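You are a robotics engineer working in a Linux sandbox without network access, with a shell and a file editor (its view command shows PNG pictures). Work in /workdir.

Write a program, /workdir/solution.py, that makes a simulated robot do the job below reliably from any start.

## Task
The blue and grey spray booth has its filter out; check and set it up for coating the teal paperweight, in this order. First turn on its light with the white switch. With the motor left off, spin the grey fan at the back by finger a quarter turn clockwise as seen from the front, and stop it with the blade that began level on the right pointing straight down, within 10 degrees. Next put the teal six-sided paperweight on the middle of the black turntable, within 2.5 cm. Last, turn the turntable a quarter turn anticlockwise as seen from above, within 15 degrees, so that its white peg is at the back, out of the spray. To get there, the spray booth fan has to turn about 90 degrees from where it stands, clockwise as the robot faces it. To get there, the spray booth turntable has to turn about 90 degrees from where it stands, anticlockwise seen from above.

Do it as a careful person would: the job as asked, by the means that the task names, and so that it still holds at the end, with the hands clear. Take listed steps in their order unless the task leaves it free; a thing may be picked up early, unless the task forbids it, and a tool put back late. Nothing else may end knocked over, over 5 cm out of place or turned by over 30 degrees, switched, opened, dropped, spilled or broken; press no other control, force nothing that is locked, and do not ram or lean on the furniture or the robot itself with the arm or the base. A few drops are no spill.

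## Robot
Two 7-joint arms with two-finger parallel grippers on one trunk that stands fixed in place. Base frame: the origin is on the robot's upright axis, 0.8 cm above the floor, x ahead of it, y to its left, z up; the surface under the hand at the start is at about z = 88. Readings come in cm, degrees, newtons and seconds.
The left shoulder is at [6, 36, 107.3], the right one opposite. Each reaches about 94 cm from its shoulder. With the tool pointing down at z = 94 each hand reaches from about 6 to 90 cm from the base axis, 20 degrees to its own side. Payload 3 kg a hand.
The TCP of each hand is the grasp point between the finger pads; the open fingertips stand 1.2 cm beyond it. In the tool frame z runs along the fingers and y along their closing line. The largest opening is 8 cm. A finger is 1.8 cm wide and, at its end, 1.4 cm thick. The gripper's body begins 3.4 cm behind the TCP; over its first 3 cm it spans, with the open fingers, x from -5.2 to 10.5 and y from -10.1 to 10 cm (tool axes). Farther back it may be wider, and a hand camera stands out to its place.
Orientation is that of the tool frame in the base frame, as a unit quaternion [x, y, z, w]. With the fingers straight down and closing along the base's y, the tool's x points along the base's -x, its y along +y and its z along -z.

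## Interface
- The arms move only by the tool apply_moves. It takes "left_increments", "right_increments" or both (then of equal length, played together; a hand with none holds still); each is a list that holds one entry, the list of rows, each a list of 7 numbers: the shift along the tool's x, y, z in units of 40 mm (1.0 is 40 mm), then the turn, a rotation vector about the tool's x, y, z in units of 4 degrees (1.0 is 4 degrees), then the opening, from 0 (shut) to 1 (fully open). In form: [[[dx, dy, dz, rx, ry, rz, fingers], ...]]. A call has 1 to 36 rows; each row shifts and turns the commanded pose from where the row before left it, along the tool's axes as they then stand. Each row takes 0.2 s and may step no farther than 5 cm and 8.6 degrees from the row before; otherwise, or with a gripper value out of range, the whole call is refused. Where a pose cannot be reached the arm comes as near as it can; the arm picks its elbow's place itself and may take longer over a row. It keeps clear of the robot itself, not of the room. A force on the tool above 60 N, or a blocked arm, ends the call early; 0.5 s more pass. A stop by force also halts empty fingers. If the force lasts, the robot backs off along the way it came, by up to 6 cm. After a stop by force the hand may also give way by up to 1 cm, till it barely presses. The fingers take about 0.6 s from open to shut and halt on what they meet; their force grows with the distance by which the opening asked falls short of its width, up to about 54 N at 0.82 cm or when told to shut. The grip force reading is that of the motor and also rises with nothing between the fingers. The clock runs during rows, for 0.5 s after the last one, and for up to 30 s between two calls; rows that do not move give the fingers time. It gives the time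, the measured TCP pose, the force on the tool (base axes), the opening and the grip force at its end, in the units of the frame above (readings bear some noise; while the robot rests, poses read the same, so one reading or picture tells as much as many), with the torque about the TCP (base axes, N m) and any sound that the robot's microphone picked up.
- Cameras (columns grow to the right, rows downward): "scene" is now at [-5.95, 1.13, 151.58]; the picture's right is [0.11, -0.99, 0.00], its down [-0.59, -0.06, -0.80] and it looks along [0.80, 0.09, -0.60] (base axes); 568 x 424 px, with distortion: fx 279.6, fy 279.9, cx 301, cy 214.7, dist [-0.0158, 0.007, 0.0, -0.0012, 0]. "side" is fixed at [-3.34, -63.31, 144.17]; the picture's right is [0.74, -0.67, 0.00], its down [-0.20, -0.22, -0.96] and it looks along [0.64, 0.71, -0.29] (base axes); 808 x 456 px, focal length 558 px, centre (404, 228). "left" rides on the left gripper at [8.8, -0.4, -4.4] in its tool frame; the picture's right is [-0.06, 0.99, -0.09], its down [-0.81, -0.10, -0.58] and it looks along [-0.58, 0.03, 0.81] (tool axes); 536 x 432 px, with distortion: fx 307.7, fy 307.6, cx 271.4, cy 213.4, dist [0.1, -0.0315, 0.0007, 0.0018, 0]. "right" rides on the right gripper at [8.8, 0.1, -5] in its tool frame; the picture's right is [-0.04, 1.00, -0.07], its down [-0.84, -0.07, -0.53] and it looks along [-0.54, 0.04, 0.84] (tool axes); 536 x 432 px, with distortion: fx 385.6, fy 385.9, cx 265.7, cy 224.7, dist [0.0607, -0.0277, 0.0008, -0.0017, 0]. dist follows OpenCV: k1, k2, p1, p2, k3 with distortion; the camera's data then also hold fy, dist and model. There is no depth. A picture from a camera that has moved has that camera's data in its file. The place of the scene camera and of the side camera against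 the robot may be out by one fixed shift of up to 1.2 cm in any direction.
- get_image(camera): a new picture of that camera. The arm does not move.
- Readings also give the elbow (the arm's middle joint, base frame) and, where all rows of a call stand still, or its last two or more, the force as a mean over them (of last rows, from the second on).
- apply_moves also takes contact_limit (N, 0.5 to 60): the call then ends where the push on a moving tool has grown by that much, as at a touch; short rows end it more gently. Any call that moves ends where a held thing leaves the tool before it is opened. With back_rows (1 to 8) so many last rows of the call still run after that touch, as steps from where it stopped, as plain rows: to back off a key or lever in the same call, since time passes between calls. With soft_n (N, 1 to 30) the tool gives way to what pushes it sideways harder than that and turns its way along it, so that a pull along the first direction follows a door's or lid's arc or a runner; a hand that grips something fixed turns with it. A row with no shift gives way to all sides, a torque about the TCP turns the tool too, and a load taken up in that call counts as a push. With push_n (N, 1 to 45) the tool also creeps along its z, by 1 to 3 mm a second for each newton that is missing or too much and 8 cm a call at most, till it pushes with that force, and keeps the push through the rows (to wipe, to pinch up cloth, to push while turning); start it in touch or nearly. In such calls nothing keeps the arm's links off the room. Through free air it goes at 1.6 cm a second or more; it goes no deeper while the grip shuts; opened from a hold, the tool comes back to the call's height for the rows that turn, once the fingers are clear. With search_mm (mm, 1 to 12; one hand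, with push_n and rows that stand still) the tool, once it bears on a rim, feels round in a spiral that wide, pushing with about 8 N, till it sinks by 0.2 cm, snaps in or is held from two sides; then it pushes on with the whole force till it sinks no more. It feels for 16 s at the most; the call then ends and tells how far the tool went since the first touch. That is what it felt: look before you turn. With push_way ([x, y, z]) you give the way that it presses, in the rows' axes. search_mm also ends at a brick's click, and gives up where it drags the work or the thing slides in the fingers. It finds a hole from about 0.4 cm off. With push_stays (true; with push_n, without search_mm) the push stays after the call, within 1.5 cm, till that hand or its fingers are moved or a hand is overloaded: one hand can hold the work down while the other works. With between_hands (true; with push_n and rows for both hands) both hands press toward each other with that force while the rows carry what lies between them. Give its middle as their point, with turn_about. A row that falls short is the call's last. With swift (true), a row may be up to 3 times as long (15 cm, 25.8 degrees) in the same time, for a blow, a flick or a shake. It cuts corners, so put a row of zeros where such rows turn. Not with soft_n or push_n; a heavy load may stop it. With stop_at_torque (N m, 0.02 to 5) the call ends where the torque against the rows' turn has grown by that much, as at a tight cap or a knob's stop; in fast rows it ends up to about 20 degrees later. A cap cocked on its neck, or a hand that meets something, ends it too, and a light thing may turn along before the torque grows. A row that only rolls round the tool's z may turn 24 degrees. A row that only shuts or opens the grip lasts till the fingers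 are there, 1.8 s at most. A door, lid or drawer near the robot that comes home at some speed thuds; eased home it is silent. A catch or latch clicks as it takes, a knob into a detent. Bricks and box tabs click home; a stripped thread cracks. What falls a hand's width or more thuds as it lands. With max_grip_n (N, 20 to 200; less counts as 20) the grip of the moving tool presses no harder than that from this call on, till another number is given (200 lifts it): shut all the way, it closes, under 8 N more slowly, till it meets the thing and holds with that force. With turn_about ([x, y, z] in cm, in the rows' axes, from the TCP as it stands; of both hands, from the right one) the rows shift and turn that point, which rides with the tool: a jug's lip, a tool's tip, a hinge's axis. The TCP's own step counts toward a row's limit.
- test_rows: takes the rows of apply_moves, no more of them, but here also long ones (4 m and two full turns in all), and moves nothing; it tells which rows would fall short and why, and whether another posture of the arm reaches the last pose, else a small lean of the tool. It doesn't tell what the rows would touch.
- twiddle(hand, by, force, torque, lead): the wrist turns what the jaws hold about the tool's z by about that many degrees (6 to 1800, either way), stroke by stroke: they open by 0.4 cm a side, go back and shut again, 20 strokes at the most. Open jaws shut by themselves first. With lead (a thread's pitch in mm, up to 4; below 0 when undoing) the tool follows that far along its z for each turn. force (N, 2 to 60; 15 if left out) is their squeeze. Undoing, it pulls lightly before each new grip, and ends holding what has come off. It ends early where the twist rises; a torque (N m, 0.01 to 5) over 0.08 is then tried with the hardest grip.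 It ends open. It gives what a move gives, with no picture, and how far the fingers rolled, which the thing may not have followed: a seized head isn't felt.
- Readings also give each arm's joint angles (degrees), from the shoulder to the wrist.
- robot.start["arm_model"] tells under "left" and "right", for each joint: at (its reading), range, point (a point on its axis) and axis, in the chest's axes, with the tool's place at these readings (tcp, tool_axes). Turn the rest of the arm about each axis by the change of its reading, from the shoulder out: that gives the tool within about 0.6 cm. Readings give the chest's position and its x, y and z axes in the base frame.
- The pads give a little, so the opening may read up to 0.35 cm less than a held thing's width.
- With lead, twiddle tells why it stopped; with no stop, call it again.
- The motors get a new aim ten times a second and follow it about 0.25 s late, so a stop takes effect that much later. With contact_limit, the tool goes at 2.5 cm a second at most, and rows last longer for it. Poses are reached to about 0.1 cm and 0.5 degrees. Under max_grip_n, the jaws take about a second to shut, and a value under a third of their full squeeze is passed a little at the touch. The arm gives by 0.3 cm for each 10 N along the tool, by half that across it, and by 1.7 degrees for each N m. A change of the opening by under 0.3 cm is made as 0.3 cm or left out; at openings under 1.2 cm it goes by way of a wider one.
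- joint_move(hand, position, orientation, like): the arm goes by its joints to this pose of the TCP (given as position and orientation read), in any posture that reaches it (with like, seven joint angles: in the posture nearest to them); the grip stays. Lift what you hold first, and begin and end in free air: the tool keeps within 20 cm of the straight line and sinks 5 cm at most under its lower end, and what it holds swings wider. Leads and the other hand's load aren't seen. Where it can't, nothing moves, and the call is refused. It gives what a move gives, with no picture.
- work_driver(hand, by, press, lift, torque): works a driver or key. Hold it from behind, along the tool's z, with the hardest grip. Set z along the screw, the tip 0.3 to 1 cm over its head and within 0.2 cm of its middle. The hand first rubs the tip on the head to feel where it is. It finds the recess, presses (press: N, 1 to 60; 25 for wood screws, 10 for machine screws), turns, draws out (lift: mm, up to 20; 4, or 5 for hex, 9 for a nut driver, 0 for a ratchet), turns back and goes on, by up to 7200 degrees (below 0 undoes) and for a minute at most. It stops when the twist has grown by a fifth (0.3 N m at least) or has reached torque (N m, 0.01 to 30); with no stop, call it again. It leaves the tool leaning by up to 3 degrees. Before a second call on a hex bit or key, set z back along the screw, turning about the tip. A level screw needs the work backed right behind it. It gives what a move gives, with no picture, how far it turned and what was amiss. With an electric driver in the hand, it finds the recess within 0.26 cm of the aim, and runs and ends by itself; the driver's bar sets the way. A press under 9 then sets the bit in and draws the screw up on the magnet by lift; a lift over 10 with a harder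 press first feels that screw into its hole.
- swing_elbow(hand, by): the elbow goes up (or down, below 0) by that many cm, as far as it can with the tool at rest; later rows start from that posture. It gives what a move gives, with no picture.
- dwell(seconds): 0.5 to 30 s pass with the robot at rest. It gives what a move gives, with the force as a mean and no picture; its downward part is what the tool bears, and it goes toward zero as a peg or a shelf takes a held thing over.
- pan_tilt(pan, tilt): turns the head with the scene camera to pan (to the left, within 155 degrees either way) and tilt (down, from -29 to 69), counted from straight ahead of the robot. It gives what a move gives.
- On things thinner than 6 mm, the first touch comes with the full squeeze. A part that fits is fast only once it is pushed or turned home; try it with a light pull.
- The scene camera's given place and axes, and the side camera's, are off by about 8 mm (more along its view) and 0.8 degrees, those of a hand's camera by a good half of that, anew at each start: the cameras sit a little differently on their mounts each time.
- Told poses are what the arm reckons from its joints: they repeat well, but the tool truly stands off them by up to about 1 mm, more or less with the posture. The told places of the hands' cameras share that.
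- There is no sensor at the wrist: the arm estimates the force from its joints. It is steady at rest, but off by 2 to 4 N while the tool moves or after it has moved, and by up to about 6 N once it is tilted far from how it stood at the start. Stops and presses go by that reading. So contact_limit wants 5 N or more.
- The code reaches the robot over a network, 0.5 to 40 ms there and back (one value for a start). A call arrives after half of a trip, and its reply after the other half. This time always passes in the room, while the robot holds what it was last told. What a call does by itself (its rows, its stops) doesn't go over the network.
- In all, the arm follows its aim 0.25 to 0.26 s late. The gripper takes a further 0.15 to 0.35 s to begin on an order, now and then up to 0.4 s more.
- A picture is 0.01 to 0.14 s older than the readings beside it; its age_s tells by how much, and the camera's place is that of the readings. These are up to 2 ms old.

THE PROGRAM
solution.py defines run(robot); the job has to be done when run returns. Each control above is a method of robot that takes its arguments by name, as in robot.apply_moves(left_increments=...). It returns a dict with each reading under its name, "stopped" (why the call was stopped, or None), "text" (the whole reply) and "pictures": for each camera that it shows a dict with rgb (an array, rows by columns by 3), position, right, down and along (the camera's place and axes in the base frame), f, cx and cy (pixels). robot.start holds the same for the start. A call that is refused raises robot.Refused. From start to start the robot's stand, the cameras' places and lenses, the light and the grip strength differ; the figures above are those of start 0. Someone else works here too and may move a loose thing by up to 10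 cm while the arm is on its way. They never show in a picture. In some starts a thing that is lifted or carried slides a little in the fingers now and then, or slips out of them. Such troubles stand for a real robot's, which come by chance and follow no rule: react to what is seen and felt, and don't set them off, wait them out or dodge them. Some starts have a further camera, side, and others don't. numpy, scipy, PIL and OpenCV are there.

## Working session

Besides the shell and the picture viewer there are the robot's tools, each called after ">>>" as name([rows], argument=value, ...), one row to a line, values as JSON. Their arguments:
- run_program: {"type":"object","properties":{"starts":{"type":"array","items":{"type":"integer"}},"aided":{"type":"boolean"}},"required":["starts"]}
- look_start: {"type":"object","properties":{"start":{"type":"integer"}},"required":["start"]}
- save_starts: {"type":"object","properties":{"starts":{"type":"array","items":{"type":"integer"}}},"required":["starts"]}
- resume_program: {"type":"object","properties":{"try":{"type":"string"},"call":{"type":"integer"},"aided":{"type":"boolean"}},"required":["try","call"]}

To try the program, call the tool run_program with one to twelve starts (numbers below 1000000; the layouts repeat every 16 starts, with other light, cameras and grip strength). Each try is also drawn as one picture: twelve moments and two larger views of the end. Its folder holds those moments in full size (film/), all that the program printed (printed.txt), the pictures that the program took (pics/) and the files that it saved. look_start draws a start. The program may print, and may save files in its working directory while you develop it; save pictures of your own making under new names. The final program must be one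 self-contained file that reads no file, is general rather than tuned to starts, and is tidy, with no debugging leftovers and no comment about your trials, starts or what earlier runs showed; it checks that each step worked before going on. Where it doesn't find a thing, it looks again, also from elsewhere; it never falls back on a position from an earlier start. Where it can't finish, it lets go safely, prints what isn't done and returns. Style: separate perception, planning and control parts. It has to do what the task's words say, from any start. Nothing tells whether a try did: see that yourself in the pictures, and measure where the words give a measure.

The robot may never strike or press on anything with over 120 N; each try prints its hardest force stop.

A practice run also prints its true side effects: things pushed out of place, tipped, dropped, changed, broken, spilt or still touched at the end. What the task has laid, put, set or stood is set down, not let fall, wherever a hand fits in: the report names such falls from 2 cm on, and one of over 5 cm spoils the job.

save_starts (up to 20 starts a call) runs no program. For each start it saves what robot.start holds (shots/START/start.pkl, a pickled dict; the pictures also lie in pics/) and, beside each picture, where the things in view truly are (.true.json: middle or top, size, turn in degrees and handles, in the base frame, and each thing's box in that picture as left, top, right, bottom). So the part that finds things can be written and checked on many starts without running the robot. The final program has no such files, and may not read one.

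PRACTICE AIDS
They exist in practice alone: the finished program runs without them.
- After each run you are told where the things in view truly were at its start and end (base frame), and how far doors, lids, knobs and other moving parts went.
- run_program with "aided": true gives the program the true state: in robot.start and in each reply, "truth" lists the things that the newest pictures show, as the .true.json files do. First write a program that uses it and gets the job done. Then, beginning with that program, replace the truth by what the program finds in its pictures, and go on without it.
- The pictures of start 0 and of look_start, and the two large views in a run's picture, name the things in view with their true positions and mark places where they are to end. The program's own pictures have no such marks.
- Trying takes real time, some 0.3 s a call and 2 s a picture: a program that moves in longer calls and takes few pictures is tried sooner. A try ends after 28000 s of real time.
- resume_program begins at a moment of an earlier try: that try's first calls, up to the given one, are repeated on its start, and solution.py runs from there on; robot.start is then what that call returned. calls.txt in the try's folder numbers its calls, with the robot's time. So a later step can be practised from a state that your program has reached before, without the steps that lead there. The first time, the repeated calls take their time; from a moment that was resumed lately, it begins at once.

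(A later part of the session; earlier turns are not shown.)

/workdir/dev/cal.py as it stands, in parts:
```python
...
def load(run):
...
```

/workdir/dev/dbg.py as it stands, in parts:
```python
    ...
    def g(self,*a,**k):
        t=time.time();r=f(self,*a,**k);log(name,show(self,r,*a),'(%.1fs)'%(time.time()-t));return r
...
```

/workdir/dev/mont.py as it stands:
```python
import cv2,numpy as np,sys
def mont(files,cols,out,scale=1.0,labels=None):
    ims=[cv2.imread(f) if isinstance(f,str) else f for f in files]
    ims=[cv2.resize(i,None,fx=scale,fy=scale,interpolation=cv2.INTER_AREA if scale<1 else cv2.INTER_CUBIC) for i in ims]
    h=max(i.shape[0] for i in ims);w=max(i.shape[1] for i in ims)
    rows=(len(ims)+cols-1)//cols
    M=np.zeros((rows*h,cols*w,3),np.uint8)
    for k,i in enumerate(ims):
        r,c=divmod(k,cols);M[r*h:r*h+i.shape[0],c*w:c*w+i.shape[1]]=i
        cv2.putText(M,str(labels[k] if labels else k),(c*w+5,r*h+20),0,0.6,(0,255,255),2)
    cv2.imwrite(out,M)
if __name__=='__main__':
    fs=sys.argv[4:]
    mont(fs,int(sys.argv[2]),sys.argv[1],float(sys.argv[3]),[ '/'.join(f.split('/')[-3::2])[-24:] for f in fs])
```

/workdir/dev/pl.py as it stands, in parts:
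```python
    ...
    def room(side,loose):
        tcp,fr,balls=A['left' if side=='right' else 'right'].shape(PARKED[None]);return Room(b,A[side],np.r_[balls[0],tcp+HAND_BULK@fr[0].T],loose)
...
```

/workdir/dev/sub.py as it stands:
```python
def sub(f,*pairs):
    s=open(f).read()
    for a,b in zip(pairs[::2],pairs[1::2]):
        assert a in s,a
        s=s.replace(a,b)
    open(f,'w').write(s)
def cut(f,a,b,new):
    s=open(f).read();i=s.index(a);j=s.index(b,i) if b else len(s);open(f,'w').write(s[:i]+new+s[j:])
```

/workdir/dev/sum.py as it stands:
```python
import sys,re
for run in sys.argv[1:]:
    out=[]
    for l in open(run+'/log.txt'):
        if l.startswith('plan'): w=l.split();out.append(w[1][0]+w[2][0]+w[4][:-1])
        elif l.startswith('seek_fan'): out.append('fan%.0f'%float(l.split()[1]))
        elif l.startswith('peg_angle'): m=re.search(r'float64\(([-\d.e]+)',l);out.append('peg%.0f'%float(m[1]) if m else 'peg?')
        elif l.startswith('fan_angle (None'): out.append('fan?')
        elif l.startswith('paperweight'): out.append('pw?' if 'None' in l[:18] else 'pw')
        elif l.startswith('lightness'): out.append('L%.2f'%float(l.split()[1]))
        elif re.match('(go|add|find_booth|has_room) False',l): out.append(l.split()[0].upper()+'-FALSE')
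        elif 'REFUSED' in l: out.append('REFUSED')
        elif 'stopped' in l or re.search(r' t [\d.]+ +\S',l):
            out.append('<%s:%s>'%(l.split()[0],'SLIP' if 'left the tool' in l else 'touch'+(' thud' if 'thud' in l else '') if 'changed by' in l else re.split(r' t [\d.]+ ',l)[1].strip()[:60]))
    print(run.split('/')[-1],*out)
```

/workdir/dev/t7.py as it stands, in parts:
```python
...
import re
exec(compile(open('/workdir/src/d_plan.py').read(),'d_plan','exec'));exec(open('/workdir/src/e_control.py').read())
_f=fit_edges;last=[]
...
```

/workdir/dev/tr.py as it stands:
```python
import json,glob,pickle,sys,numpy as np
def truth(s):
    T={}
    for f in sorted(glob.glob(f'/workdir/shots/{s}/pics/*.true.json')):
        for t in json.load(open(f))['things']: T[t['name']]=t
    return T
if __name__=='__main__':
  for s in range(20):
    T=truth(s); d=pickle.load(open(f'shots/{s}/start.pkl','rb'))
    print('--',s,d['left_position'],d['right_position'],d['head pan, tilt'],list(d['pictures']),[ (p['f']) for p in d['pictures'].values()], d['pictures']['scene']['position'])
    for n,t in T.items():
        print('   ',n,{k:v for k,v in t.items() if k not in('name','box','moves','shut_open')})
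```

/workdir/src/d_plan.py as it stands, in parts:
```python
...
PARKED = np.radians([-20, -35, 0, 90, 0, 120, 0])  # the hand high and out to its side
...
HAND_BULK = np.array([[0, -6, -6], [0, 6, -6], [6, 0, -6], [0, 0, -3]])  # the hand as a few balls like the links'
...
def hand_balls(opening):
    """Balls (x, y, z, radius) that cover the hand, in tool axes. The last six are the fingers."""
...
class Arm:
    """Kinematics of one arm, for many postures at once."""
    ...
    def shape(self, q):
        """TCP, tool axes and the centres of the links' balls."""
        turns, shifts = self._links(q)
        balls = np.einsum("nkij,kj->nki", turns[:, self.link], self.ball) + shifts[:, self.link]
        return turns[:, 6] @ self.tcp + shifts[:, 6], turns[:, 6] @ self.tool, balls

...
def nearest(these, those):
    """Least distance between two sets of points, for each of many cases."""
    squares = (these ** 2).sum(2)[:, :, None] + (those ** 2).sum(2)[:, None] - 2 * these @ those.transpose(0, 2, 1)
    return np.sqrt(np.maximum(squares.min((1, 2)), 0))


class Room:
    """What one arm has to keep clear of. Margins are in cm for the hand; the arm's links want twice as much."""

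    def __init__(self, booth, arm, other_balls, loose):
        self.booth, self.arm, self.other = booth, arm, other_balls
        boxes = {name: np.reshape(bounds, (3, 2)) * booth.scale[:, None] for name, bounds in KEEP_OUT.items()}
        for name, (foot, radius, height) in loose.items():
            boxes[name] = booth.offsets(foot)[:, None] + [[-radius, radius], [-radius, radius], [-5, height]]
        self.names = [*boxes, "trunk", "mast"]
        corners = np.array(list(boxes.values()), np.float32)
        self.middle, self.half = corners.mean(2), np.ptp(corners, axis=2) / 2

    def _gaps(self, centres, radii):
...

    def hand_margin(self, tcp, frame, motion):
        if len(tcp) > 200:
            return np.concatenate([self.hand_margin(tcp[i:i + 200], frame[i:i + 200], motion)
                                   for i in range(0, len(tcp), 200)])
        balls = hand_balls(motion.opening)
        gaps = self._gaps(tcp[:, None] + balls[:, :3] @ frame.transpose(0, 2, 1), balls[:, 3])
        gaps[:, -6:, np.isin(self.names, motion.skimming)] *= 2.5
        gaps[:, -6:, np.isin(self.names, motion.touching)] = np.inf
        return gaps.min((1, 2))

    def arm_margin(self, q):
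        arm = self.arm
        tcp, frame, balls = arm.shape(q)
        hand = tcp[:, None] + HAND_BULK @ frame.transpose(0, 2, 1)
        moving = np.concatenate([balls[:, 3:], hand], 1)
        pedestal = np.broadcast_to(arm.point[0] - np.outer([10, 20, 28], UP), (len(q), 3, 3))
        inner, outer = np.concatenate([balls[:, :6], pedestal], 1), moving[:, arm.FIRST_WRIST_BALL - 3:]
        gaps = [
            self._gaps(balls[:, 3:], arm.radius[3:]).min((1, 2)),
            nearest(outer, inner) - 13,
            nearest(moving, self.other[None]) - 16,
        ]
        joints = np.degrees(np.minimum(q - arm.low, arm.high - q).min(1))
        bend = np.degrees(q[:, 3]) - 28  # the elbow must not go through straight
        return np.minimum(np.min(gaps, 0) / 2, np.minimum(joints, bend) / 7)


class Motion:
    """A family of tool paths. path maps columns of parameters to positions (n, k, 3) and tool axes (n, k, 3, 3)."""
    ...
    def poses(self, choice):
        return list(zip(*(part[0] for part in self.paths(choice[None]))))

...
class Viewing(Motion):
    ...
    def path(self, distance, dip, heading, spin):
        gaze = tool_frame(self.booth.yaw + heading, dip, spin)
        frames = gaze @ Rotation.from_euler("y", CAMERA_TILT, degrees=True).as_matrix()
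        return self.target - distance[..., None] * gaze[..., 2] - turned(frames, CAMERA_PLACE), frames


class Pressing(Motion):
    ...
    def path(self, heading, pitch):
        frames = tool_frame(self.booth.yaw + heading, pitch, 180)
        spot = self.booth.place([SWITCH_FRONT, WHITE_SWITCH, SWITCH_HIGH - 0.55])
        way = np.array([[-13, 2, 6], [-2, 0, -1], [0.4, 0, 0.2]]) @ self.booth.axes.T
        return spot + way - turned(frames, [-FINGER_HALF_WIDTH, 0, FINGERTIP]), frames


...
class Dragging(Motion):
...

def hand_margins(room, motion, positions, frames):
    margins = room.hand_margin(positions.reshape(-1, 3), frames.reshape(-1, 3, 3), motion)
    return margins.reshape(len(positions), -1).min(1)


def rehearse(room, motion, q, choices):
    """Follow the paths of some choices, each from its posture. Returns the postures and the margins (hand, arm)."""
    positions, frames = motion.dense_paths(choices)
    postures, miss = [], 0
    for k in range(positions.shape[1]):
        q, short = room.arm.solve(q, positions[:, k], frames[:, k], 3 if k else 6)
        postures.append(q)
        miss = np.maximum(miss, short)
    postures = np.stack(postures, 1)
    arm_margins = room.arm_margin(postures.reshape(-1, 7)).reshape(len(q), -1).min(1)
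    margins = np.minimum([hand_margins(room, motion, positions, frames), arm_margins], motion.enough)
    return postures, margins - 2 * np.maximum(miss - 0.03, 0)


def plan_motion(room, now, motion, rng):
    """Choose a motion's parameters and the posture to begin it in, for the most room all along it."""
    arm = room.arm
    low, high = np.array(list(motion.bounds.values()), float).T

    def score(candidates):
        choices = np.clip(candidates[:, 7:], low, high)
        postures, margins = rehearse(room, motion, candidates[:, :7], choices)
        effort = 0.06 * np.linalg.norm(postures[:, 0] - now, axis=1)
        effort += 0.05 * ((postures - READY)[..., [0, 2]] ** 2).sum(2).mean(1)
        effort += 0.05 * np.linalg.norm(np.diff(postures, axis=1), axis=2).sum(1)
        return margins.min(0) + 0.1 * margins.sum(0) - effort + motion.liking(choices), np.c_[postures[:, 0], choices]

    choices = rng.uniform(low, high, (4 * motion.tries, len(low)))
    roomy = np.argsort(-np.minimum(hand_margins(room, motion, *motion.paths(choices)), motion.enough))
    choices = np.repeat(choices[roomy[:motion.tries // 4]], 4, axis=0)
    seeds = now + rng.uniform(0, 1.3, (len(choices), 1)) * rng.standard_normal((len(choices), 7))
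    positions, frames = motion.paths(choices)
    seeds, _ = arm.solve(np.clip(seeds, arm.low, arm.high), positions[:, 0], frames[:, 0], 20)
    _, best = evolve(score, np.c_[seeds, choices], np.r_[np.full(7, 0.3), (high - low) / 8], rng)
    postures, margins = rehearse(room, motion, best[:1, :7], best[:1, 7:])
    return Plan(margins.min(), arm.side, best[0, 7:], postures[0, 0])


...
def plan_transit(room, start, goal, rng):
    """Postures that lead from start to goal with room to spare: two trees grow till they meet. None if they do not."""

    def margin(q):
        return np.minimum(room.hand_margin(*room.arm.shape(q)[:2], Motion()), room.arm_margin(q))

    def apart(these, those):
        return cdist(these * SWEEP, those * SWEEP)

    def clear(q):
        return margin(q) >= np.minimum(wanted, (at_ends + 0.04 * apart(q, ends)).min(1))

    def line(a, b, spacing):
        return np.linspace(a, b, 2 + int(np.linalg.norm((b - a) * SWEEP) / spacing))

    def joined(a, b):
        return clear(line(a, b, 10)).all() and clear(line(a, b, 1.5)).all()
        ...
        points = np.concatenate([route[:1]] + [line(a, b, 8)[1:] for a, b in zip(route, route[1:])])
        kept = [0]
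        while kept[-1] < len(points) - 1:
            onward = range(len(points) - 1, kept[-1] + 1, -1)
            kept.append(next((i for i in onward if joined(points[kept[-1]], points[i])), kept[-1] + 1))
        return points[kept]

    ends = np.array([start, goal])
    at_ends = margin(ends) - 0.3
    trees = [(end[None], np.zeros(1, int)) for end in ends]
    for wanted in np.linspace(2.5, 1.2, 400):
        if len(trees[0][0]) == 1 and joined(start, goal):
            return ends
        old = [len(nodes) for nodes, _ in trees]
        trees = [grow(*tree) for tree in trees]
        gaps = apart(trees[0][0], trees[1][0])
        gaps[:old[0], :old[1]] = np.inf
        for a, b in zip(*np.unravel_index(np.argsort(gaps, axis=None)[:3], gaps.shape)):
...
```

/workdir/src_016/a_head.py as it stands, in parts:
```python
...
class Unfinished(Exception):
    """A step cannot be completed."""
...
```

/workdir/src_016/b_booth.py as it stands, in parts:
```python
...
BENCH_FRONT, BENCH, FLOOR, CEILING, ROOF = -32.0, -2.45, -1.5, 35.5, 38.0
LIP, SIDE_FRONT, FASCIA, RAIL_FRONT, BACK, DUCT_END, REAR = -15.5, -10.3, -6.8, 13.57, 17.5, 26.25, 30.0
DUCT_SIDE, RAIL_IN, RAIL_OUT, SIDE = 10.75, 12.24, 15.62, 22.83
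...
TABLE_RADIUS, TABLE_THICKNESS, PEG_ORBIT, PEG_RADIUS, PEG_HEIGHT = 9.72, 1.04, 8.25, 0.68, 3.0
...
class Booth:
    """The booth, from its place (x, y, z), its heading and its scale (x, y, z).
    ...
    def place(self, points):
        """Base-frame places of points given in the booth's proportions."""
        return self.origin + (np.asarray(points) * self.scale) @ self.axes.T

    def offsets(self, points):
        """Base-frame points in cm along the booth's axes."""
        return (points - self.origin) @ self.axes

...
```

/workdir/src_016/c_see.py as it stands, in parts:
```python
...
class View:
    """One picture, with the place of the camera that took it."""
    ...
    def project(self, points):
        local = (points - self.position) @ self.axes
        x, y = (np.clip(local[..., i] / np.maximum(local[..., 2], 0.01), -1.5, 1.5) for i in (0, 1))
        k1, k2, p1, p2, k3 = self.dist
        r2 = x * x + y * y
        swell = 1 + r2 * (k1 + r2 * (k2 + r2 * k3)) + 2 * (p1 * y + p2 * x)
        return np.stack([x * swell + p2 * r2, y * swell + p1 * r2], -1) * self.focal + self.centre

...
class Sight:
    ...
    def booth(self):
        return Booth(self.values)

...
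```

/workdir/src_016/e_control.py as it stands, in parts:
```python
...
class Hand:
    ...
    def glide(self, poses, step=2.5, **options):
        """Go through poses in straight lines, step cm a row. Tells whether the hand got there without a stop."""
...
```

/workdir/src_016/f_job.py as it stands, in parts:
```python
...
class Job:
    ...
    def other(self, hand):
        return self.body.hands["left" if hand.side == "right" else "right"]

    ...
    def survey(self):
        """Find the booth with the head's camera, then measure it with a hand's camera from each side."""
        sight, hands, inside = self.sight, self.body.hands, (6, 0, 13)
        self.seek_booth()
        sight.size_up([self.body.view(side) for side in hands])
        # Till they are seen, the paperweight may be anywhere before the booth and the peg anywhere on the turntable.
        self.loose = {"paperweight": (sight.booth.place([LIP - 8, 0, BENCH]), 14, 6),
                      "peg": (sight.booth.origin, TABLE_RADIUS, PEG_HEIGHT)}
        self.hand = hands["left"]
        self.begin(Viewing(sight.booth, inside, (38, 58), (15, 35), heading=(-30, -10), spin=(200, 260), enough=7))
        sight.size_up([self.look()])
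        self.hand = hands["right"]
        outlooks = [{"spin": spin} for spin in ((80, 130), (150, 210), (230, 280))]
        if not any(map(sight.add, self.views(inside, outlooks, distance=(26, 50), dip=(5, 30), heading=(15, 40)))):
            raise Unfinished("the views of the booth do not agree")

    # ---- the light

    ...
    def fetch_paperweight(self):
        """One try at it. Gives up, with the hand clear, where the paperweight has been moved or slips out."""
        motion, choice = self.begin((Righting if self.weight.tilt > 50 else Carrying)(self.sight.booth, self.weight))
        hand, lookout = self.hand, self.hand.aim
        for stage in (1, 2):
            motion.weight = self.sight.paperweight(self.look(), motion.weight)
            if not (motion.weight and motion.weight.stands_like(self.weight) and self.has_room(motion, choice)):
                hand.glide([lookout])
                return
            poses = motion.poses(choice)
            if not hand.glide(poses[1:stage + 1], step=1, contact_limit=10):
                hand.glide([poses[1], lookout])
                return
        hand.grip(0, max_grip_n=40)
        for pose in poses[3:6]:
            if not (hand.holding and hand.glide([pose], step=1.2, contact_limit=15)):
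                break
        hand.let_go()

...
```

```bash
cd /workdir && python dev/sum.py runs/017* | cut -c1-420; grep -v " jm " runs/017_start1010/log.txt | cut -c1-230; echo; grep -n -B12 -A8 "above 60\|force on the tool [wr]" runs/017_start1018/log.txt | cut -c1-260
```

```text
017_start1008 Vl7.0 Vr4.0 Pr2.0 <25:touch> L0.51 L0.07 fan-0 Sr1.3 fan-45 Sr1.3 fan-89 pw? Vr4.0 pw peg-89 Cr2.0 pw pw <65:SLIP> <66:touch> pw Cr2.0 pw pw <81:touch> pw peg-91 Dr1.9 <89:touch> pw peg-0
017_start1009 Vl7.0 Vr4.0 Pr2.0 <30:touch> L0.36 L-0.02 fan-0 Sr0.6 Sl1.0 fan-49 Sl1.0 Sr0.9 fan-91 pw? Vl4.0 pw peg? Vl4.0 peg-90 Cl2.0 pw pw <86:touch> pw peg-88 Dl1.9 <94:touch> pw peg2
017_start1010 Vl7.0 Vr4.0 Pr2.0 <27:touch> L0.43 L0.06 fan-0 Sr1.2
017_start1011 Vl7.0 Vr4.0 Pr2.0 <26:touch> L0.40 L-0.01 fan-0 Sr1.0 Sl0.7 fan-47 Sr1.1 Sl0.5 fan-89 pw? Vr4.0 pw peg-89 Cr2.0 pw pw <69:touch> pw peg-90 Dr1.7 <77:touch> pw peg-2
017_start1012 Vl7.0 Vr4.0 Pr2.0 <25:touch> L0.29 L-0.10 fan-0 Sr1.2 fan-52 Sr1.3 fan-88 pw? Vr4.0 pw peg-91 Cr2.0 pw pw <66:touch> <67:touch> pw Cr2.0 pw pw <84:touch> pw peg-91 Dr2.0 <94:touch> pw peg-0
017_start1013 Vl7.0 Vr4.0 Pr2.0 <25:touch> L-0.15 L-0.15 <29:touch> L0.28 L-0.15 fan-0 Sr1.2 fan-45 Sr1.3 fan-91 pw? Vr4.0 pw peg-90 Cr2.0 pw pw <71:touch> pw peg-90 Dr1.9 <79:touch> pw peg-1
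017_start1014 Vl6.7 Vr2.7 Pr1.9 <43:touch> L0.40 L0.00 fan0 Sr0.1 Sl0.6 fan-45 Sl0.8 Sr0.1 fan-89 pw? Vl4.0 pw peg? Vl4.0 peg-90 Cl1.1 Cr1.8 pw pw <113:touch> pw peg-90 Dr1.9 <122:touch> pw peg-3
017_start1015 Vl7.0 Vr4.0 Pr2.0 <25:touch> L0.44 L-0.03 fan0 Sr1.0 Sl0.8 fan-45 Sr1.3 fan-91 pw? Vr4.0 pw peg-90 Cr2.0 pw pw pw Cr2.0 pw pw <81:touch> pw peg-91 Dr2.0 <89:touch> pw peg-1
017_start1018 Vl7.0 <9:stopped (left hand): the force on the tool passed its limit > Vr3.4 Pr2.0 <38:touch> L0.40 L0.02 fan-0 Sr0.4 Sl0.6 fan-48 Sl0.6 Sr0.4 fan-92 pw? Vl4.0 pw peg? Vl4.0 peg-89 Cl1.4 Cr1.7 pw pw <103:touch> pw peg-90 Dr1.8 <113:touch> pw peg-2
017_start1019 Vl7.0 Vr4.0 Pr2.0 <24:touch> L0.48 L0.01 fan-0 Sr1.0 Sl1.0 fan-45 Sr1.2 fan-87 pw? Vr4.0 pw peg-88 Cr2.0 pw pw <67:touch> pw peg-91 Dr1.9 <76:touch> pw peg-1
017_start1022 Vl7.0 Vr4.0 Pr2.0 <25:touch> L0.40 L-0.02 fan-0 Sr1.0 Sl-9.2 fan-47 Sr1.3 fan-89 pw? Vr4.0 pw peg-89 Cr2.0 pw pw <67:touch> pw peg-89 Dr1.8 <75:touch> pw peg0
017_start1023 Vl7.0 Vr4.0 Pr2.0 <30:touch> L0.02 L0.01 <34:touch> L0.46 L0.01 fan-0 Sr0.7 Sl0.9 fan-48 Sl0.9 Sr0.8 fan-90 pw? Vl4.0 pw peg? Vl4.0 peg-88 Cl2.0 pw pw <88:touch> pw peg-89 Dl1.7 <96:touch> pw peg-2
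    1 img scene
find_booth True tt [56.1  -2.49 98.45] sw [ 48.99 -20.16 133.85] fan [ 78.59  -2.53 115.36] [-0.115, 1.004, 1.008, 0.989, -0.114] L [0. 0. 0.] R [0. 0. 0.] (1.4s)
    2 img right
    3 img left
size_up None tt [58.48 -2.74 95.06] sw [ 51.05 -21.05 131.83] fan [ 81.82  -2.84 112.62] [-0.257, 1.042, 1.045, 1.027, -0.053] L [-0.15  0.01  0.01] R [ 0.17  0.14 -0.52] (3.0s)
plan Viewing left margin 7.00 [ 41.58  29.91 -23.94 207.04] [ 67. -31. -11. 125. -36.  72.  20.] by  (0.3s)
    4 mv right [42.03, -24.24, 142.4] [  6. -19.   8.  85.   3. 114.  15.] F [0.0, 0.0, 0.0] op 0.0 t 6.1  
go True (6.8s)
    7 mv left [32.24, 9.48, 144.53] [ 37. -17.   6.  79.   2. 118.  43.] F [0.5, 0.5, 0.8] op 0.0 t 10.5  
go True (5.3s)
has_room True [7.   6.84] (0.0s)
    11 img left
size_up None tt [59.   -2.88 95.2 ] sw [ 51.53 -21.26 132.08] fan [ 82.46  -3.   112.82] [-0.293, 1.047, 1.049, 1.03, -0.044] L [-0.35  0.42 -0.17] R [ 0.02  0.58 -0.59] (3.1s)
plan Viewing right margin 4.00 [ 35.58  22.72  23.76 109.7 ] [ 26. -37.  23. 146. -54.  48.   5.] by  (0.3s)
go True (9.7s)
go True (6.8s)
has_room True [4. 4.] (0.0s)
    22 img right
add True tt [59.16 -3.16 94.77] sw [ 51.69 -21.6  131.78] fan [ 82.66  -3.25 112.45] [-0.211, 1.049, 1.052, 1.034, -0.115] L [-0.58  0.41  0.12] R [-0.39  0.65 -0.29] (0.7s)
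plan Pressing right margin 2.00 [-2.27 63.34] [ 17. -44.  11. 117.  -5.  83.  28.] by  (1.0s)
go True (5.1s)
has_room True [2. 2.] (0.0s)
    25 img right
add True tt [59.11 -3.13 94.78] sw [ 51.66 -21.55 131.75] fan [ 82.61  -3.2  112.44] [-0.179, 1.049, 1.051, 1.033, -0.042] L [-0.62  0.37  0.12] R [-0.38  0.81 -0.29] (0.9s)
    26 mv right [47.8, -21.45, 132.11] [ 15. -34.   6. 123.  -7.  66.  24.] F [-1.3, 0.3, 1.2] op 0.0 t 41.2  
    27 mv right [49.72, -21.42, 133.08] [ 14. -30.   6. 118.  -7.  67.  24.] F [-0.2, 0.3, 0.4] op 0.0 t 44.8 stopped in row 15 (right hand): the force on the tool changed by as much as was asked; the commanded pose now lies on th
    28 mv right [36.6, -19.39, 139.13] [ 16. -45.  11. 118.  -4.  82.  28.] F [-0.2, 0.0, -0.1] op 0.0 t 46.8  
    29 img right
lightness 0.43413734 (0.0s)
lightness 0.057184696 (0.0s)
    30 img right
fan_angle (np.float64(-0.08061262876098992), None) (0.2s)
seek_fan -0.08061262876098851 (0.7s)
plan Stroking right margin 1.27 [ -6.44 -12.69 133.4    0.03   0.17  11.6    5.02   1.1 ] [  39.   10.    2.  117. -129.   67.   82.] by -44.959693685619506 (9.4s)
go True (101.2s)
has_room True [1.27 1.3 ] (0.0s)
    37 img right
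```

```bash
cd /workdir && head -30 runs/017_start1018/log.txt | cut -c1-330; sed -n 7,11p runs/017_start1018/calls.txt | cut -c1-600; ls runs/017_start1018/film runs/017_start1018/pics; tail -14 runs/017_start1010/log.txt | cut -c1-200; grep -v " jm " runs/017_start1012/log.txt | sed -n '/Carrying/,/Dragging/p' | cut -c1-250 | grep -v "img\|^go\|has_room"
```

```text
    1 img scene
find_booth True tt [59.93 -6.41 71.34] sw [ 54.86 -25.19 105.47] fan [82.55 -3.82 87.64] [6.53, 1.016, 1.03, 0.953, -0.146] L [0. 0. 0.] R [0. 0. 0.] (3.7s)
    2 img right
    3 img left
size_up None tt [54.23 -5.43 77.79] sw [ 49.55 -22.76 109.34] fan [75.12 -3.04 92.86] [6.542, 0.939, 0.951, 0.881, -0.44] L [ 0.03 -0.04 -0.13] R [-0.11  0.06  0.36] (4.3s)
plan Viewing left margin 7.00 [ 38.    34.03 -18.12 222.96] [-26.  46. 107. 124. -73. 101.  58.] by  (0.3s)
    4 mv right [52.62, -35.54, 126.75] [  3. -16.  -2. 107.  -1.  89.   1.] F [0.2, 0.0, 0.2] op 0.0 t 6.7  
    5 jm right [ -8. -26.  -1.  99.  -0. 104.   1.] dev 0.2cm t 7.8  
    6 jm right [-19. -35.  -0.  90.  -0. 120.   0.] dev 0.3cm t 8.8  
go True (7.6s)
    7 mv left [57.25, 2.69, 126.02] [30. 12.  4. 76. -1. 93. 34.] F [-0.5, -0.1, -1.1] op 0.0 t 10.7  
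    8 jm left [ 20.  17.  23.  85. -15.  95.  38.] dev 0.1cm t 12.0  
    9 jm left [ 15.  18.  32.  87. -23.  97.  40.] dev 8.8cm t 13.1 stopped (left hand): the force on the tool passed its limit at 82 N (the readings are from after the stop); the commanded pose is now the measured one 
    10 jm left [  7.  19.  47.  89. -20.  84.  46.] dev 0.4cm t 14.3  
    11 jm left [  3.  18.  59.  94. -22.  79.  51.] dev 0.7cm t 15.4  
    12 jm left [ -6.  25.  73. 102. -35.  85.  53.] dev 0.1cm t 16.4  
    13 jm left [-12.  29.  82. 110. -45.  88.  52.] dev 1.7cm t 17.4  
    14 jm left [-20.  36.  94. 117. -58.  93.  54.] dev 1.8cm t 18.5  
    15 jm left [-27.  43. 107. 124. -71.  98.  57.] dev 1.5cm t 19.5  
go True (97.2s)
has_room True [7.   6.96] (0.0s)
    16 img left
size_up None tt [53.71 -5.87 79.05] sw [ 49.07 -22.94 109.83] fan [74.44 -3.47 93.75] [6.595, 0.931, 0.936, 0.86, -0.08] L [ 0.06  0.26 -0.09] R [-0.1  -0.12 -0.01] (3.9s)
plan Viewing right margin 3.42 [26.   19.87 15.   96.11] [ 27.  -1.  29. 150. -95.  63.  50.] by  (0.3s)
    17 jm left [-22.  26.  93. 121. -56. 105.  42.] dev 1.6cm t 24.7  
    18 jm left [-14.  13.  79. 118. -42. 114.  28.] dev 1.4cm t 25.9  
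    19 jm left [-11.   2.  69. 115. -30. 124.  17.] dev 0.1cm t 26.9  
    20 jm left [ -4. -12.  54. 112. -16. 133.   4.] dev 0.3cm t 28.0  
    21 jm left [-12. -20.  38. 105. -10. 129.   2.] dev 0.4cm t 29.2  
    22 jm left [-17. -28.  20.  97.  -5. 124.   1.] dev 0.4cm t 31.1  
7 10.7 s apply_moves
8 12.0 s joint_move
9 13.1 s joint_move
10 14.3 s joint_move
11 15.4 s joint_move
runs/017_start1018/film:
00_0s.png
01_12s.png
02_25s.png
03_42s.png
04_70s.png
05_82s.png
06_101s.png
07_123s.png
08_151s.png
09_179s.png
10_201s.png
11_226s.png

runs/017_start1018/pics:
000_left.json
000_left.png
000_right.json
000_right.png
000_scene.json
000_scene.png
000_side.json
000_side.png
001_scene.json
001_scene.png
002_right.json
002_right.png
003_left.json
003_left.png
019_left.json
019_left.png
036_right.json
036_right.png
043_right.json
043_right.png
049_right.json
049_right.png
050_right.json
050_right.png
069_left.json
069_left.png
077_left.json
077_left.png
087_left.json
087_left.png
088_left.json
088_left.png
093_left.json
093_left.png
094_left.json
094_left.png
100_left.json
100_left.png
117_right.json
117_right.png
119_right.json
119_right.png
130_right.json
130_right.png
131_right.json
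131_right.png
142_right.json
142_right.png
143_right.json
143_right.png
lightness 0.057184696 (0.0s)
    30 img right
fan_angle (np.float64(-0.08061262876098992), None) (0.2s)
seek_fan -0.08061262876098851 (0.7s)
plan Stroking right margin 1.27 [ -6.44 -12.69 133.4    0.03   0.17  11.6    5.02   1.1 ] [  39.   10.    2.  117. -129.   67.   82.] by -44.959693685619506 (9.4s)
    31 jm right [ 24. -34.  10. 121. -20.  80.  36.] dev 0.2cm t 52.8  
    32 jm right [ 32. -24.   9. 124. -36.  77.  45.] dev 0.1cm t 54.6  
    33 jm right [ 35. -14.   8. 130. -57.  76.  64.] dev 0.3cm t 55.9  
    34 jm right [ 33.   1.  10. 121. -84.  69.  63.] dev 0.3cm t 57.2  
    35 jm right [  33.    6.    9.  119. -107.   68.   72.] dev 0.5cm t 58.4  
    36 jm right [  38.   10.    3.  117. -129.   68.   82.] dev 0.1cm t 59.6  
go True (101.2s)
has_room True [1.27 1.3 ] (0.0s)
    37 img right
plan Carrying right margin 2.00 [ -0.5  -24.93  48.6    0.08] [ 35. -11.  22. 133. -31.  82. -48.] by  (9.3s)
    58 mv right [36.15, -8.0, 106.56] [ 36. -11.  22. 133. -31.  82. -48.] F [1.4, 2.3, -2.6] op 7.97 t 108.0  
paperweight [ 39.88 -15.77  92.05] turn -3.7 size [5.47 4.73] tilt 0 [-0.  0.  1.] {} (0.7s)
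    60 mv right [38.29, -12.56, 98.94] [ 32.  -9.  19. 143. -37.  70. -45.] F [2.0, 1.5, -2.3] op 7.97 t 112.3  
paperweight [ 39.89 -15.78  92.  ] turn -3.8 size [5.47 4.73] tilt 0 [ 0. -0.  1.] {} (0.4s)
    62 mv right [39.92, -15.86, 94.72] [ 29.  -6.  16. 147. -43.  62. -42.] F [2.2, 1.5, -4.1] op 7.97 t 115.5  
    63 mv right [39.89, -15.84, 94.74] [ 29.  -6.  16. 147. -43.  62. -43.] F [2.7, 1.9, -3.0] op 5.3 t 117.8  
    64 mv right [39.92, -15.89, 96.55] [ 29.  -8.  16. 147. -41.  64. -45.] F [2.7, 1.6, -6.4] op 5.3 t 119.0  
    65 mv right [50.44, -16.98, 98.12] [ 24.  -3.  11. 140. -55.  53. -58.] F [2.6, -0.1, -3.7] op 4.96 t 124.3  
    66 mv right [51.39, -16.9, 98.28] [ 23.  -2.  10. 139. -56.  52. -60.] F [2.0, 1.2, -1.2] op 4.95 t 125.7 stopped in row 2 (right hand): the force on the tool changed by as much as was asked; the commanded pose now lies on the row's lin 
    67 mv right [51.34, -16.93, 98.25] [ 23.  -2.  10. 139. -56.  52. -59.] F [2.0, 0.6, -2.9] op 4.95 t 126.8 stopped in row 3 (right hand): the force on the tool changed by as much as was asked; the commanded pose now lies on the row's lin 
    68 mv right [51.41, -17.07, 98.22] [ 23.  -2.  10. 139. -56.  52. -59.] F [1.6, 1.1, -2.3] op 8.01 t 128.1  
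    69 mv right [47.84, -13.05, 105.26] [ 27. -10.  14. 137. -46.  61. -65.] F [2.0, 0.0, -3.2] op 8.01 t 129.8  
paperweight [ 51.5  -17.21  93.03] turn 14.9 size [5.47 4.73] tilt 0 [ 0. -0.  1.] {} (0.3s)
plan Carrying right margin 2.00 [-0.1   7.24 60.57  0.16] [  35.  -35.  -12.  158.  -23.   29. -154.] by  (3.2s)
    71 mv right [47.86, -13.09, 105.23] [ 27. -10.  14. 137. -46.  61. -65.] F [1.9, 0.0, -3.0] op 0.0 t 136.6  
    75 mv right [45.33, -18.88, 109.48] [  36.  -35.  -13.  158.  -24.   29. -154.] F [-0.1, 1.4, -1.7] op 8.01 t 142.3  
paperweight [ 51.47 -17.33  93.04] turn -44.8 size [5.47 4.73] tilt 0 [-0. -0.  1.] {} (0.6s)
    77 mv right [48.89, -18.03, 100.99] [  32.  -17.  -13.  158.  -29.   11. -149.] F [0.6, -0.7, -1.3] op 8.01 t 146.7  
paperweight [ 51.51 -17.26  93.02] turn -44.7 size [5.47 4.73] tilt 0 [-0.  0.  1.] {} (0.4s)
    79 mv right [51.52, -17.22, 96.06] [  26.   -4.  -10.  153.  -40.    2. -140.] F [-0.4, 0.9, -1.1] op 8.01 t 149.9  
    80 mv right [51.52, -17.2, 96.06] [  26.   -4.  -10.  153.  -39.    2. -140.] F [0.0, 0.7, -0.4] op 5.25 t 152.2  
    81 mv right [51.48, -17.26, 97.88] [  29.   -8.  -12.  154.  -32.    5. -146.] F [0.2, 1.5, -2.0] op 5.25 t 153.4  
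    82 mv right [51.56, -17.27, 98.48] [  26.   -8.   -8.  153.  -37.    8. -137.] F [-0.6, 0.5, -1.8] op 5.25 t 154.2  
    83 mv right [64.6, -18.39, 98.46] [  23.    9.   -8.  131.  -23.   12. -147.] F [-0.8, 0.8, -4.9] op 5.25 t 159.9  
    84 mv right [64.72, -18.38, 97.56] [  24.   10.   -8.  131.  -24.   11. -146.] F [0.6, -0.7, -2.5] op 5.25 t 162.0 stopped in row 7 (right hand): the force on the tool changed by as much as was asked; the commanded pose now lies on the row's lin 
    85 mv right [64.7, -18.5, 97.57] [  23.   10.   -8.  131.  -24.   10. -146.] F [0.5, -0.4, -2.2] op 7.96 t 163.3  
    86 mv right [60.7, -18.62, 105.48] [  24.   -4.   -6.  136.  -20.   20. -149.] F [1.4, 0.1, -2.1] op 7.96 t 165.0  
paperweight [ 64.68 -18.44  94.58] turn 2.9 size [5.47 4.73] tilt 0 [-0. -0.  1.] {} (0.5s)
peg_angle (np.float64(-91.00234134867043), None) (0.1s)
plan Dragging right margin 2.00 [-21.88   0.3   51.56 165.87] [ 25.   6.   7. 118. -48.  54. -80.] by 91.00234134867043 (6.1s)
```

```bash
cd /workdir/dev && cat lib.py | head -30; cat > t18.py <<'E'
from pl import *
import glob
d=pickle.load(open('../runs/017_start1018/v016.pkl','rb'))
last=pickle.load(open(sorted(glob.glob('../runs/017_start1018/v*.pkl'))[-1],'rb'))
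A={k:Arm(d,k) for k in('left','right')}
for vals in(d['sight'],last['sight']):
  b=Booth(vals);print(vals[:7])
  tcp,fr,balls=A['right'].shape(PARKED[None]);room=Room(b,A['left'],np.r_[balls[0],tcp+HAND_BULK@fr[0].T],{})
  for q in np.radians([[30,12,4,76,-1,93,34],[20,17,23,85,-15,95,38],[15,18,32,87,-23,97,40],[10,22,42,94,-29,97,42],[7,19,47,89,-20,84,46]]):
    p,R,B=A['left'].shape(q[None]);hb=hand_balls(0);g=room._gaps((p[0]+hb[:,:3]@R[0].T)[None],hb[:,3])[0];i,j=np.unravel_index(g.argmin(),g.shape)
    ga=room._gaps(B[:,3:],A['left'].radius[3:])[0];k,l=np.unravel_index(ga.argmin(),ga.shape)
    print(p[0],(b.offsets(p[0])/b.scale),'hand %.1f'%g.min(),room.names[j],'arm %.1f'%ga.min(),k+3,room.names[l],b.offsets(B[0,k+3])/b.scale)
E
python t18.py; cd ..; python - <<'E'
from PIL import Image
a=[Image.open(f'runs/017_start1018/{f}') for f in('film/01_12s.png','pics/000_side.png')]
print([i.size for i in a]);W=sum(i.width for i in a);m=Image.new('RGB',(W,max(i.height for i in a)));x=0
for i in a: m.paste(i,(x,0));x+=i.width
m.save('dev/m1.png')
E
```

```text
import sys,glob,pickle,time
sys.path.insert(0,'/workdir/dev')
for f in ('a_head','b_booth','c_see'): exec(compile(open(f'/workdir/src/{f}.py').read(),f'/workdir/src/{f}.py','exec'))
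from mont import mont
from tr import truth
np.set_printoptions(precision=2,suppress=True,linewidth=200)
def true_values(T):
    tt=T['top of the spray booth turntable'];sh=tt['size'][0]/11.7
    return np.array([*tt['top'],tt['yaw']+90,sh,sh,(T['spray booth light switch']['centre'][2]-tt['top'][2])/35.8])
def draw(v,S,back=[],z=2,spacing=1.):
    im=cv2.resize(np.nan_to_num(v.rgb[...,::-1],nan=255).astype(np.uint8),None,fx=z,fy=z,interpolation=cv2.INTER_CUBIC);o=Outline(v,S,4,back,spacing)
    P=v.project(o._points(o._corners(S)));m=o.misses(v,S)
    for p,n,e,s in zip(P,o.normals,m,o.seen):
        q=lambda x:tuple(np.round(((x+.5)*z-.5)*16).astype(int).tolist())
        if s: cv2.line(im,q(p),q(p-n*e*5),(0,255,255),1,cv2.LINE_AA,4)
        cv2.circle(im,q(p),20,(0,255,0) if s else (0,0,255),-1,cv2.LINE_AA,4)
    return im
[54.23 -5.43 77.79  6.54  0.94  0.95  0.88]
[ 57.14   2.42 125.22] [ 4.03  7.85 53.81] hand -4.6 wall and shelves arm -4.4 20 wall and shelves [ 4.33  7.51 81.61]
[ 53.91   1.35 114.14] [ 0.48  7.12 41.24] hand -1.6 wall and shelves arm -2.3 20 wall and shelves [ 2.11 -0.55 67.72]
[ 52.94   1.56 113.1 ] [-0.51  7.46 40.06] hand -0.2 wall and shelves arm 0.1 20 wall and shelves [-0.44 -2.76 65.57]
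[ 49.62   0.9  106.72] [-4.1   7.17 32.82] hand -2.8 roof arm 2.1 18 roof [-4.02  0.04 46.07]
[ 50.2   -7.33 113.87] [-4.49 -1.5  40.93] hand 1.2 roof arm 4.5 18 wall and shelves [-5.11 -3.45 56.09]
[53.58 -6.36 78.52  6.1   0.94  0.95  0.87]
[ 57.14   2.42 125.22] [ 4.74  8.82 53.67] hand -5.2 wall and shelves arm -5.0 20 wall and shelves [ 5.03  8.48 81.82]
[ 53.91   1.35 114.14] [ 1.21  8.06 40.93] hand -1.5 wall and shelves arm -3.0 20 wall and shelves [ 2.89  0.36 67.75]
[ 52.94   1.56 113.1 ] [ 0.22  8.39 39.73] hand -0.4 wall and shelves arm -0.6 20 wall and shelves [ 0.37 -1.87 65.58]
[ 49.62   0.9  106.72] [-3.35  8.07 32.4 ] hand -3.1 roof arm 1.8 18 roof [-3.21  0.92 45.82]
[ 50.2   -7.33 113.87] [-3.67 -0.64 40.62] hand 0.9 roof arm 3.7 18 wall and shelves [-4.26 -2.6  55.97]
[(640, 400), (808, 456)]
```

View /workdir/dev/m1.png

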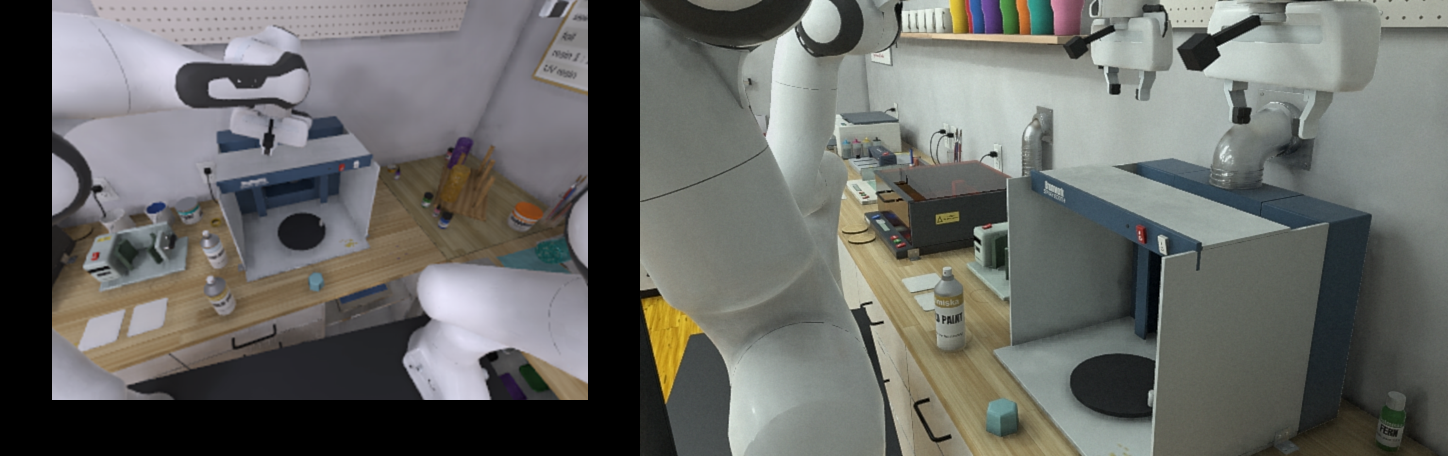

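```bash
cd /workdir/dev && cat > t19.py <<'E'
from lib import *
d=pickle.load(open('../runs/017_start1010/v037.pkl','rb'));v=View('right',d['pictures']['right']);print(v.dist,v.focal,v.rgb.shape)
print(v.project(v.position+np.array([[9,9,-1],[-9,9,-1],[9,0,-1],[0,9,-1]])@v.axes.T))
R={}
for f in glob.glob('../shots/*/start.pkl'):
    for c,p in pickle.load(open(f,'rb'))['pictures'].items():
        h,w=p['rgb'].shape[:2];k=p.get('dist',[0]*5);R.setdefault(c,[]).append([w/2/p['f'],h/2/p['f'],(w*w+h*h)/4/p['f']**2,k[0],k[1],k[4],1+2*(k[0]+2*k[1]),w])
for c,r in R.items(): print(c,np.min(r,0).round(3).tolist(),np.max(r,0).round(3).tolist())
E
python t19.py
```

```text
[ 0.09 -0.05  0.    0.    0.  ] [329.1 328.3] (432, 536, 3)
[[467.55 405.35]
 [ 85.37 402.39]
 [741.33 213.02]
 [274.24 677.94]]
scene [0.917, 0.685, 1.31, -0.021, -0.028, 0.0, 0.923, 568.0] [1.297, 0.968, 2.621, 0.059, 0.028, 0.0, 1.144, 568.0]
right [0.691, 0.557, 0.789, 0.056, -0.052, 0.0, 0.98, 536.0] [0.916, 0.738, 1.385, 0.1, 0.005, 0.0, 1.172, 536.0]
left [0.687, 0.554, 0.779, 0.056, -0.049, 0.0, 1.002, 536.0] [0.901, 0.727, 1.34, 0.1, 0.003, 0.0, 1.185, 536.0]
side [0.645, 0.364, 0.548, 0.0, 0.0, 0.0, 1.0, 808.0] [0.911, 0.514, 1.094, 0.0, 0.0, 0.0, 1.0, 808.0]
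```

```bash
cd /workdir && python - <<'E'
import sys;sys.path.insert(0,'dev')
from sub import *
sub('src/c_see.py','0.01), -1.5, 1.5) for i','0.01), -3, 3) for i','        r2 = x * x + y * y\n','        r2 = np.minimum(x * x + y * y, 2.7)  # farther out, the lens formula folds back into the picture\n')
sub('src/d_plan.py',
'''    """What one arm has to keep clear of. Margins are in cm for the hand; the arm's links want twice as much."""''',
'''    """What one arm has to keep clear of.

    Margins come with a column for each obstacle. They are in cm for the hand; the arm's links want twice as much.
    """''',
'def hand_margin(self, tcp, frame, motion):','def hand_margins(self, tcp, frame, motion):',
'self.hand_margin(tcp[i','self.hand_margins(tcp[i',
'''np.inf
        return gaps.min((1, 2))

    def arm_margin(self, q):''','''np.inf
        return gaps.min(1)

    def arm_margins(self, q):''',
'''        gaps = [
            self._gaps(balls[:, 3:], arm.radius[3:]).min((1, 2)),
            nearest(outer, inner) - 13,
            nearest(moving, self.other[None]) - 16,
        ]
''','''        gaps = np.c_[self._gaps(balls[:, 3:], arm.radius[3:]).min(1),
                     nearest(outer, inner) - 13, nearest(moving, self.other[None]) - 16]
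''',
'return np.minimum(np.min(gaps, 0) / 2, np.minimum(joints, bend) / 7)','return np.c_[gaps / 2, joints / 7, bend / 7]',
'''def hand_margins(room, motion, positions, frames):
    margins = room.hand_margin(''','''def path_margins(room, motion, positions, frames):
    margins = room.hand_margins(''',
'room.arm_margin(postures','room.arm_margins(postures',
'[hand_margins(room, motion, positions','[path_margins(room, motion, positions',
'np.minimum(hand_margins(room','np.minimum(path_margins(room',
'''    """Postures that lead from start to goal with room to spare: two trees grow till they meet. None if they do not."""

    def margin(q):
        return np.minimum(room.hand_margin(*room.arm.shape(q)[:2], Motion()), room.arm_margin(q))
''','''    """Postures that lead from start to goal with room to spare: two trees grow till they meet. None if they do not.

    Less room is allowed only toward an obstacle that an end already lies close to, and only near that end.
    """

    def margins(q):
        return np.c_[room.hand_margins(*room.arm.shape(q)[:2], Motion()), room.arm_margins(q)]
''',
'return margin(q) >= np.minimum(wanted, (at_ends + 0.04 * apart(q, ends)).min(1))','return (margins(q) >= np.minimum(wanted, (at_ends + 0.04 * apart(q, ends)[..., None]).min(1))).all(1)',
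'    at_ends = margin(ends) - 0.3\n','    at_ends = np.minimum(margins(ends) - 0.3, margins(ends) / 2)\n')
sub('src/f_job.py',
'''        # Till they are seen, the paperweight may be anywhere before the booth and the peg anywhere on the turntable.
        self.loose = {"paperweight": (sight.booth.place([LIP - 8, 0, BENCH]), 14, 6),
                      "peg": (sight.booth.origin, TABLE_RADIUS, PEG_HEIGHT)}
''','''        # Till they are measured, the paperweight may be anywhere before the booth, the peg anywhere on the
        # turntable, and the roof higher than it seems.
        self.loose = {"paperweight": (sight.booth.place([LIP - 8, 0, BENCH]), 14, 6),
                      "peg": (sight.booth.origin, TABLE_RADIUS, PEG_HEIGHT),
                      "high roof": (sight.booth.place([FASCIA + SIDE, 0, ROOF]), SIDE + 2, 3)}
''','''            raise Unfinished("the views of the booth do not agree")
''','''            raise Unfinished("the views of the booth do not agree")
        del self.loose["high roof"]
''',
'''        for pose in poses[3:6]:
            if not (hand.holding and hand.glide([pose], step=1.2, contact_limit=15)):
''','''        width = hand.opening  # the paperweight tapers: where it slides down, the jaws close further
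        for pose in poses[3:6]:
            if not (hand.holding and hand.opening > width - 0.1 and hand.glide([pose], step=1.2, contact_limit=15)):
''','where the paperweight has been moved or slips out.','where the paperweight has been moved or slips.')
E
awk 'length>120{print FILENAME": "FNR}' src/*.py; cat dev/t11.py; grep -h -A5 "op 7.9.* t " runs/017*/log.txt | grep -v img | awk '/ mv /{for(i=1;i<NF;i++) if($i=="op" && $(i+1)<7 && $(i+1)>1) printf "%s ",$(i+1)}'
```

```text
from pl import *
from multiprocessing import Pool
def one(a):
    s,dx,dy,turn=a
    d,b,wv,room=setup(s);rng=np.random.default_rng(0)
    wv[:3]+=b.axes@[dx,dy,0];wv[2]=b.ground(wv[:3]);wv[3]+=turn
    m=Carrying(b,Paperweight(wv),b.yaw);l={"peg":(b.on_table(-90, PEG_ORBIT), 1, PEG_HEIGHT)}
    r=plan_motion(room('right',l),READY,m,rng).margin;o='%.1f'%r
    if r<1.1: r2=plan_motion(room('left',l),PARKED,m,rng).margin;o+='/%.1f'%r2;r=max(r,r2)
    return f'({dx},{dy},{turn}):'+o+('!!!' if r<.8 else '')
if __name__=='__main__':
    with Pool() as p:
        for s in map(int,sys.argv[1:]):
            print(s,*p.map(one,[(s,dx,dy,t) for dx,dy in((-7,0),(-7,7),(-7,-7),(0,10),(0,-10),(3,9),(3,-9),(10,0),(16,0),(20,0),(23,-4),(25,2)) for t in(0,30)]),flush=True)
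4.91 5.02 4.16 4.89 4.89 4.89 4.89 4.89 5.3 5.3 4.96 4.95 4.95 4.48 4.48 4.48 4.48 4.48 4.72 4.72 4.72 4.72 4.72 4.68 4.68 4.68 4.68 4.68 4.62 4.62 4.62 4.62 4.62 
```

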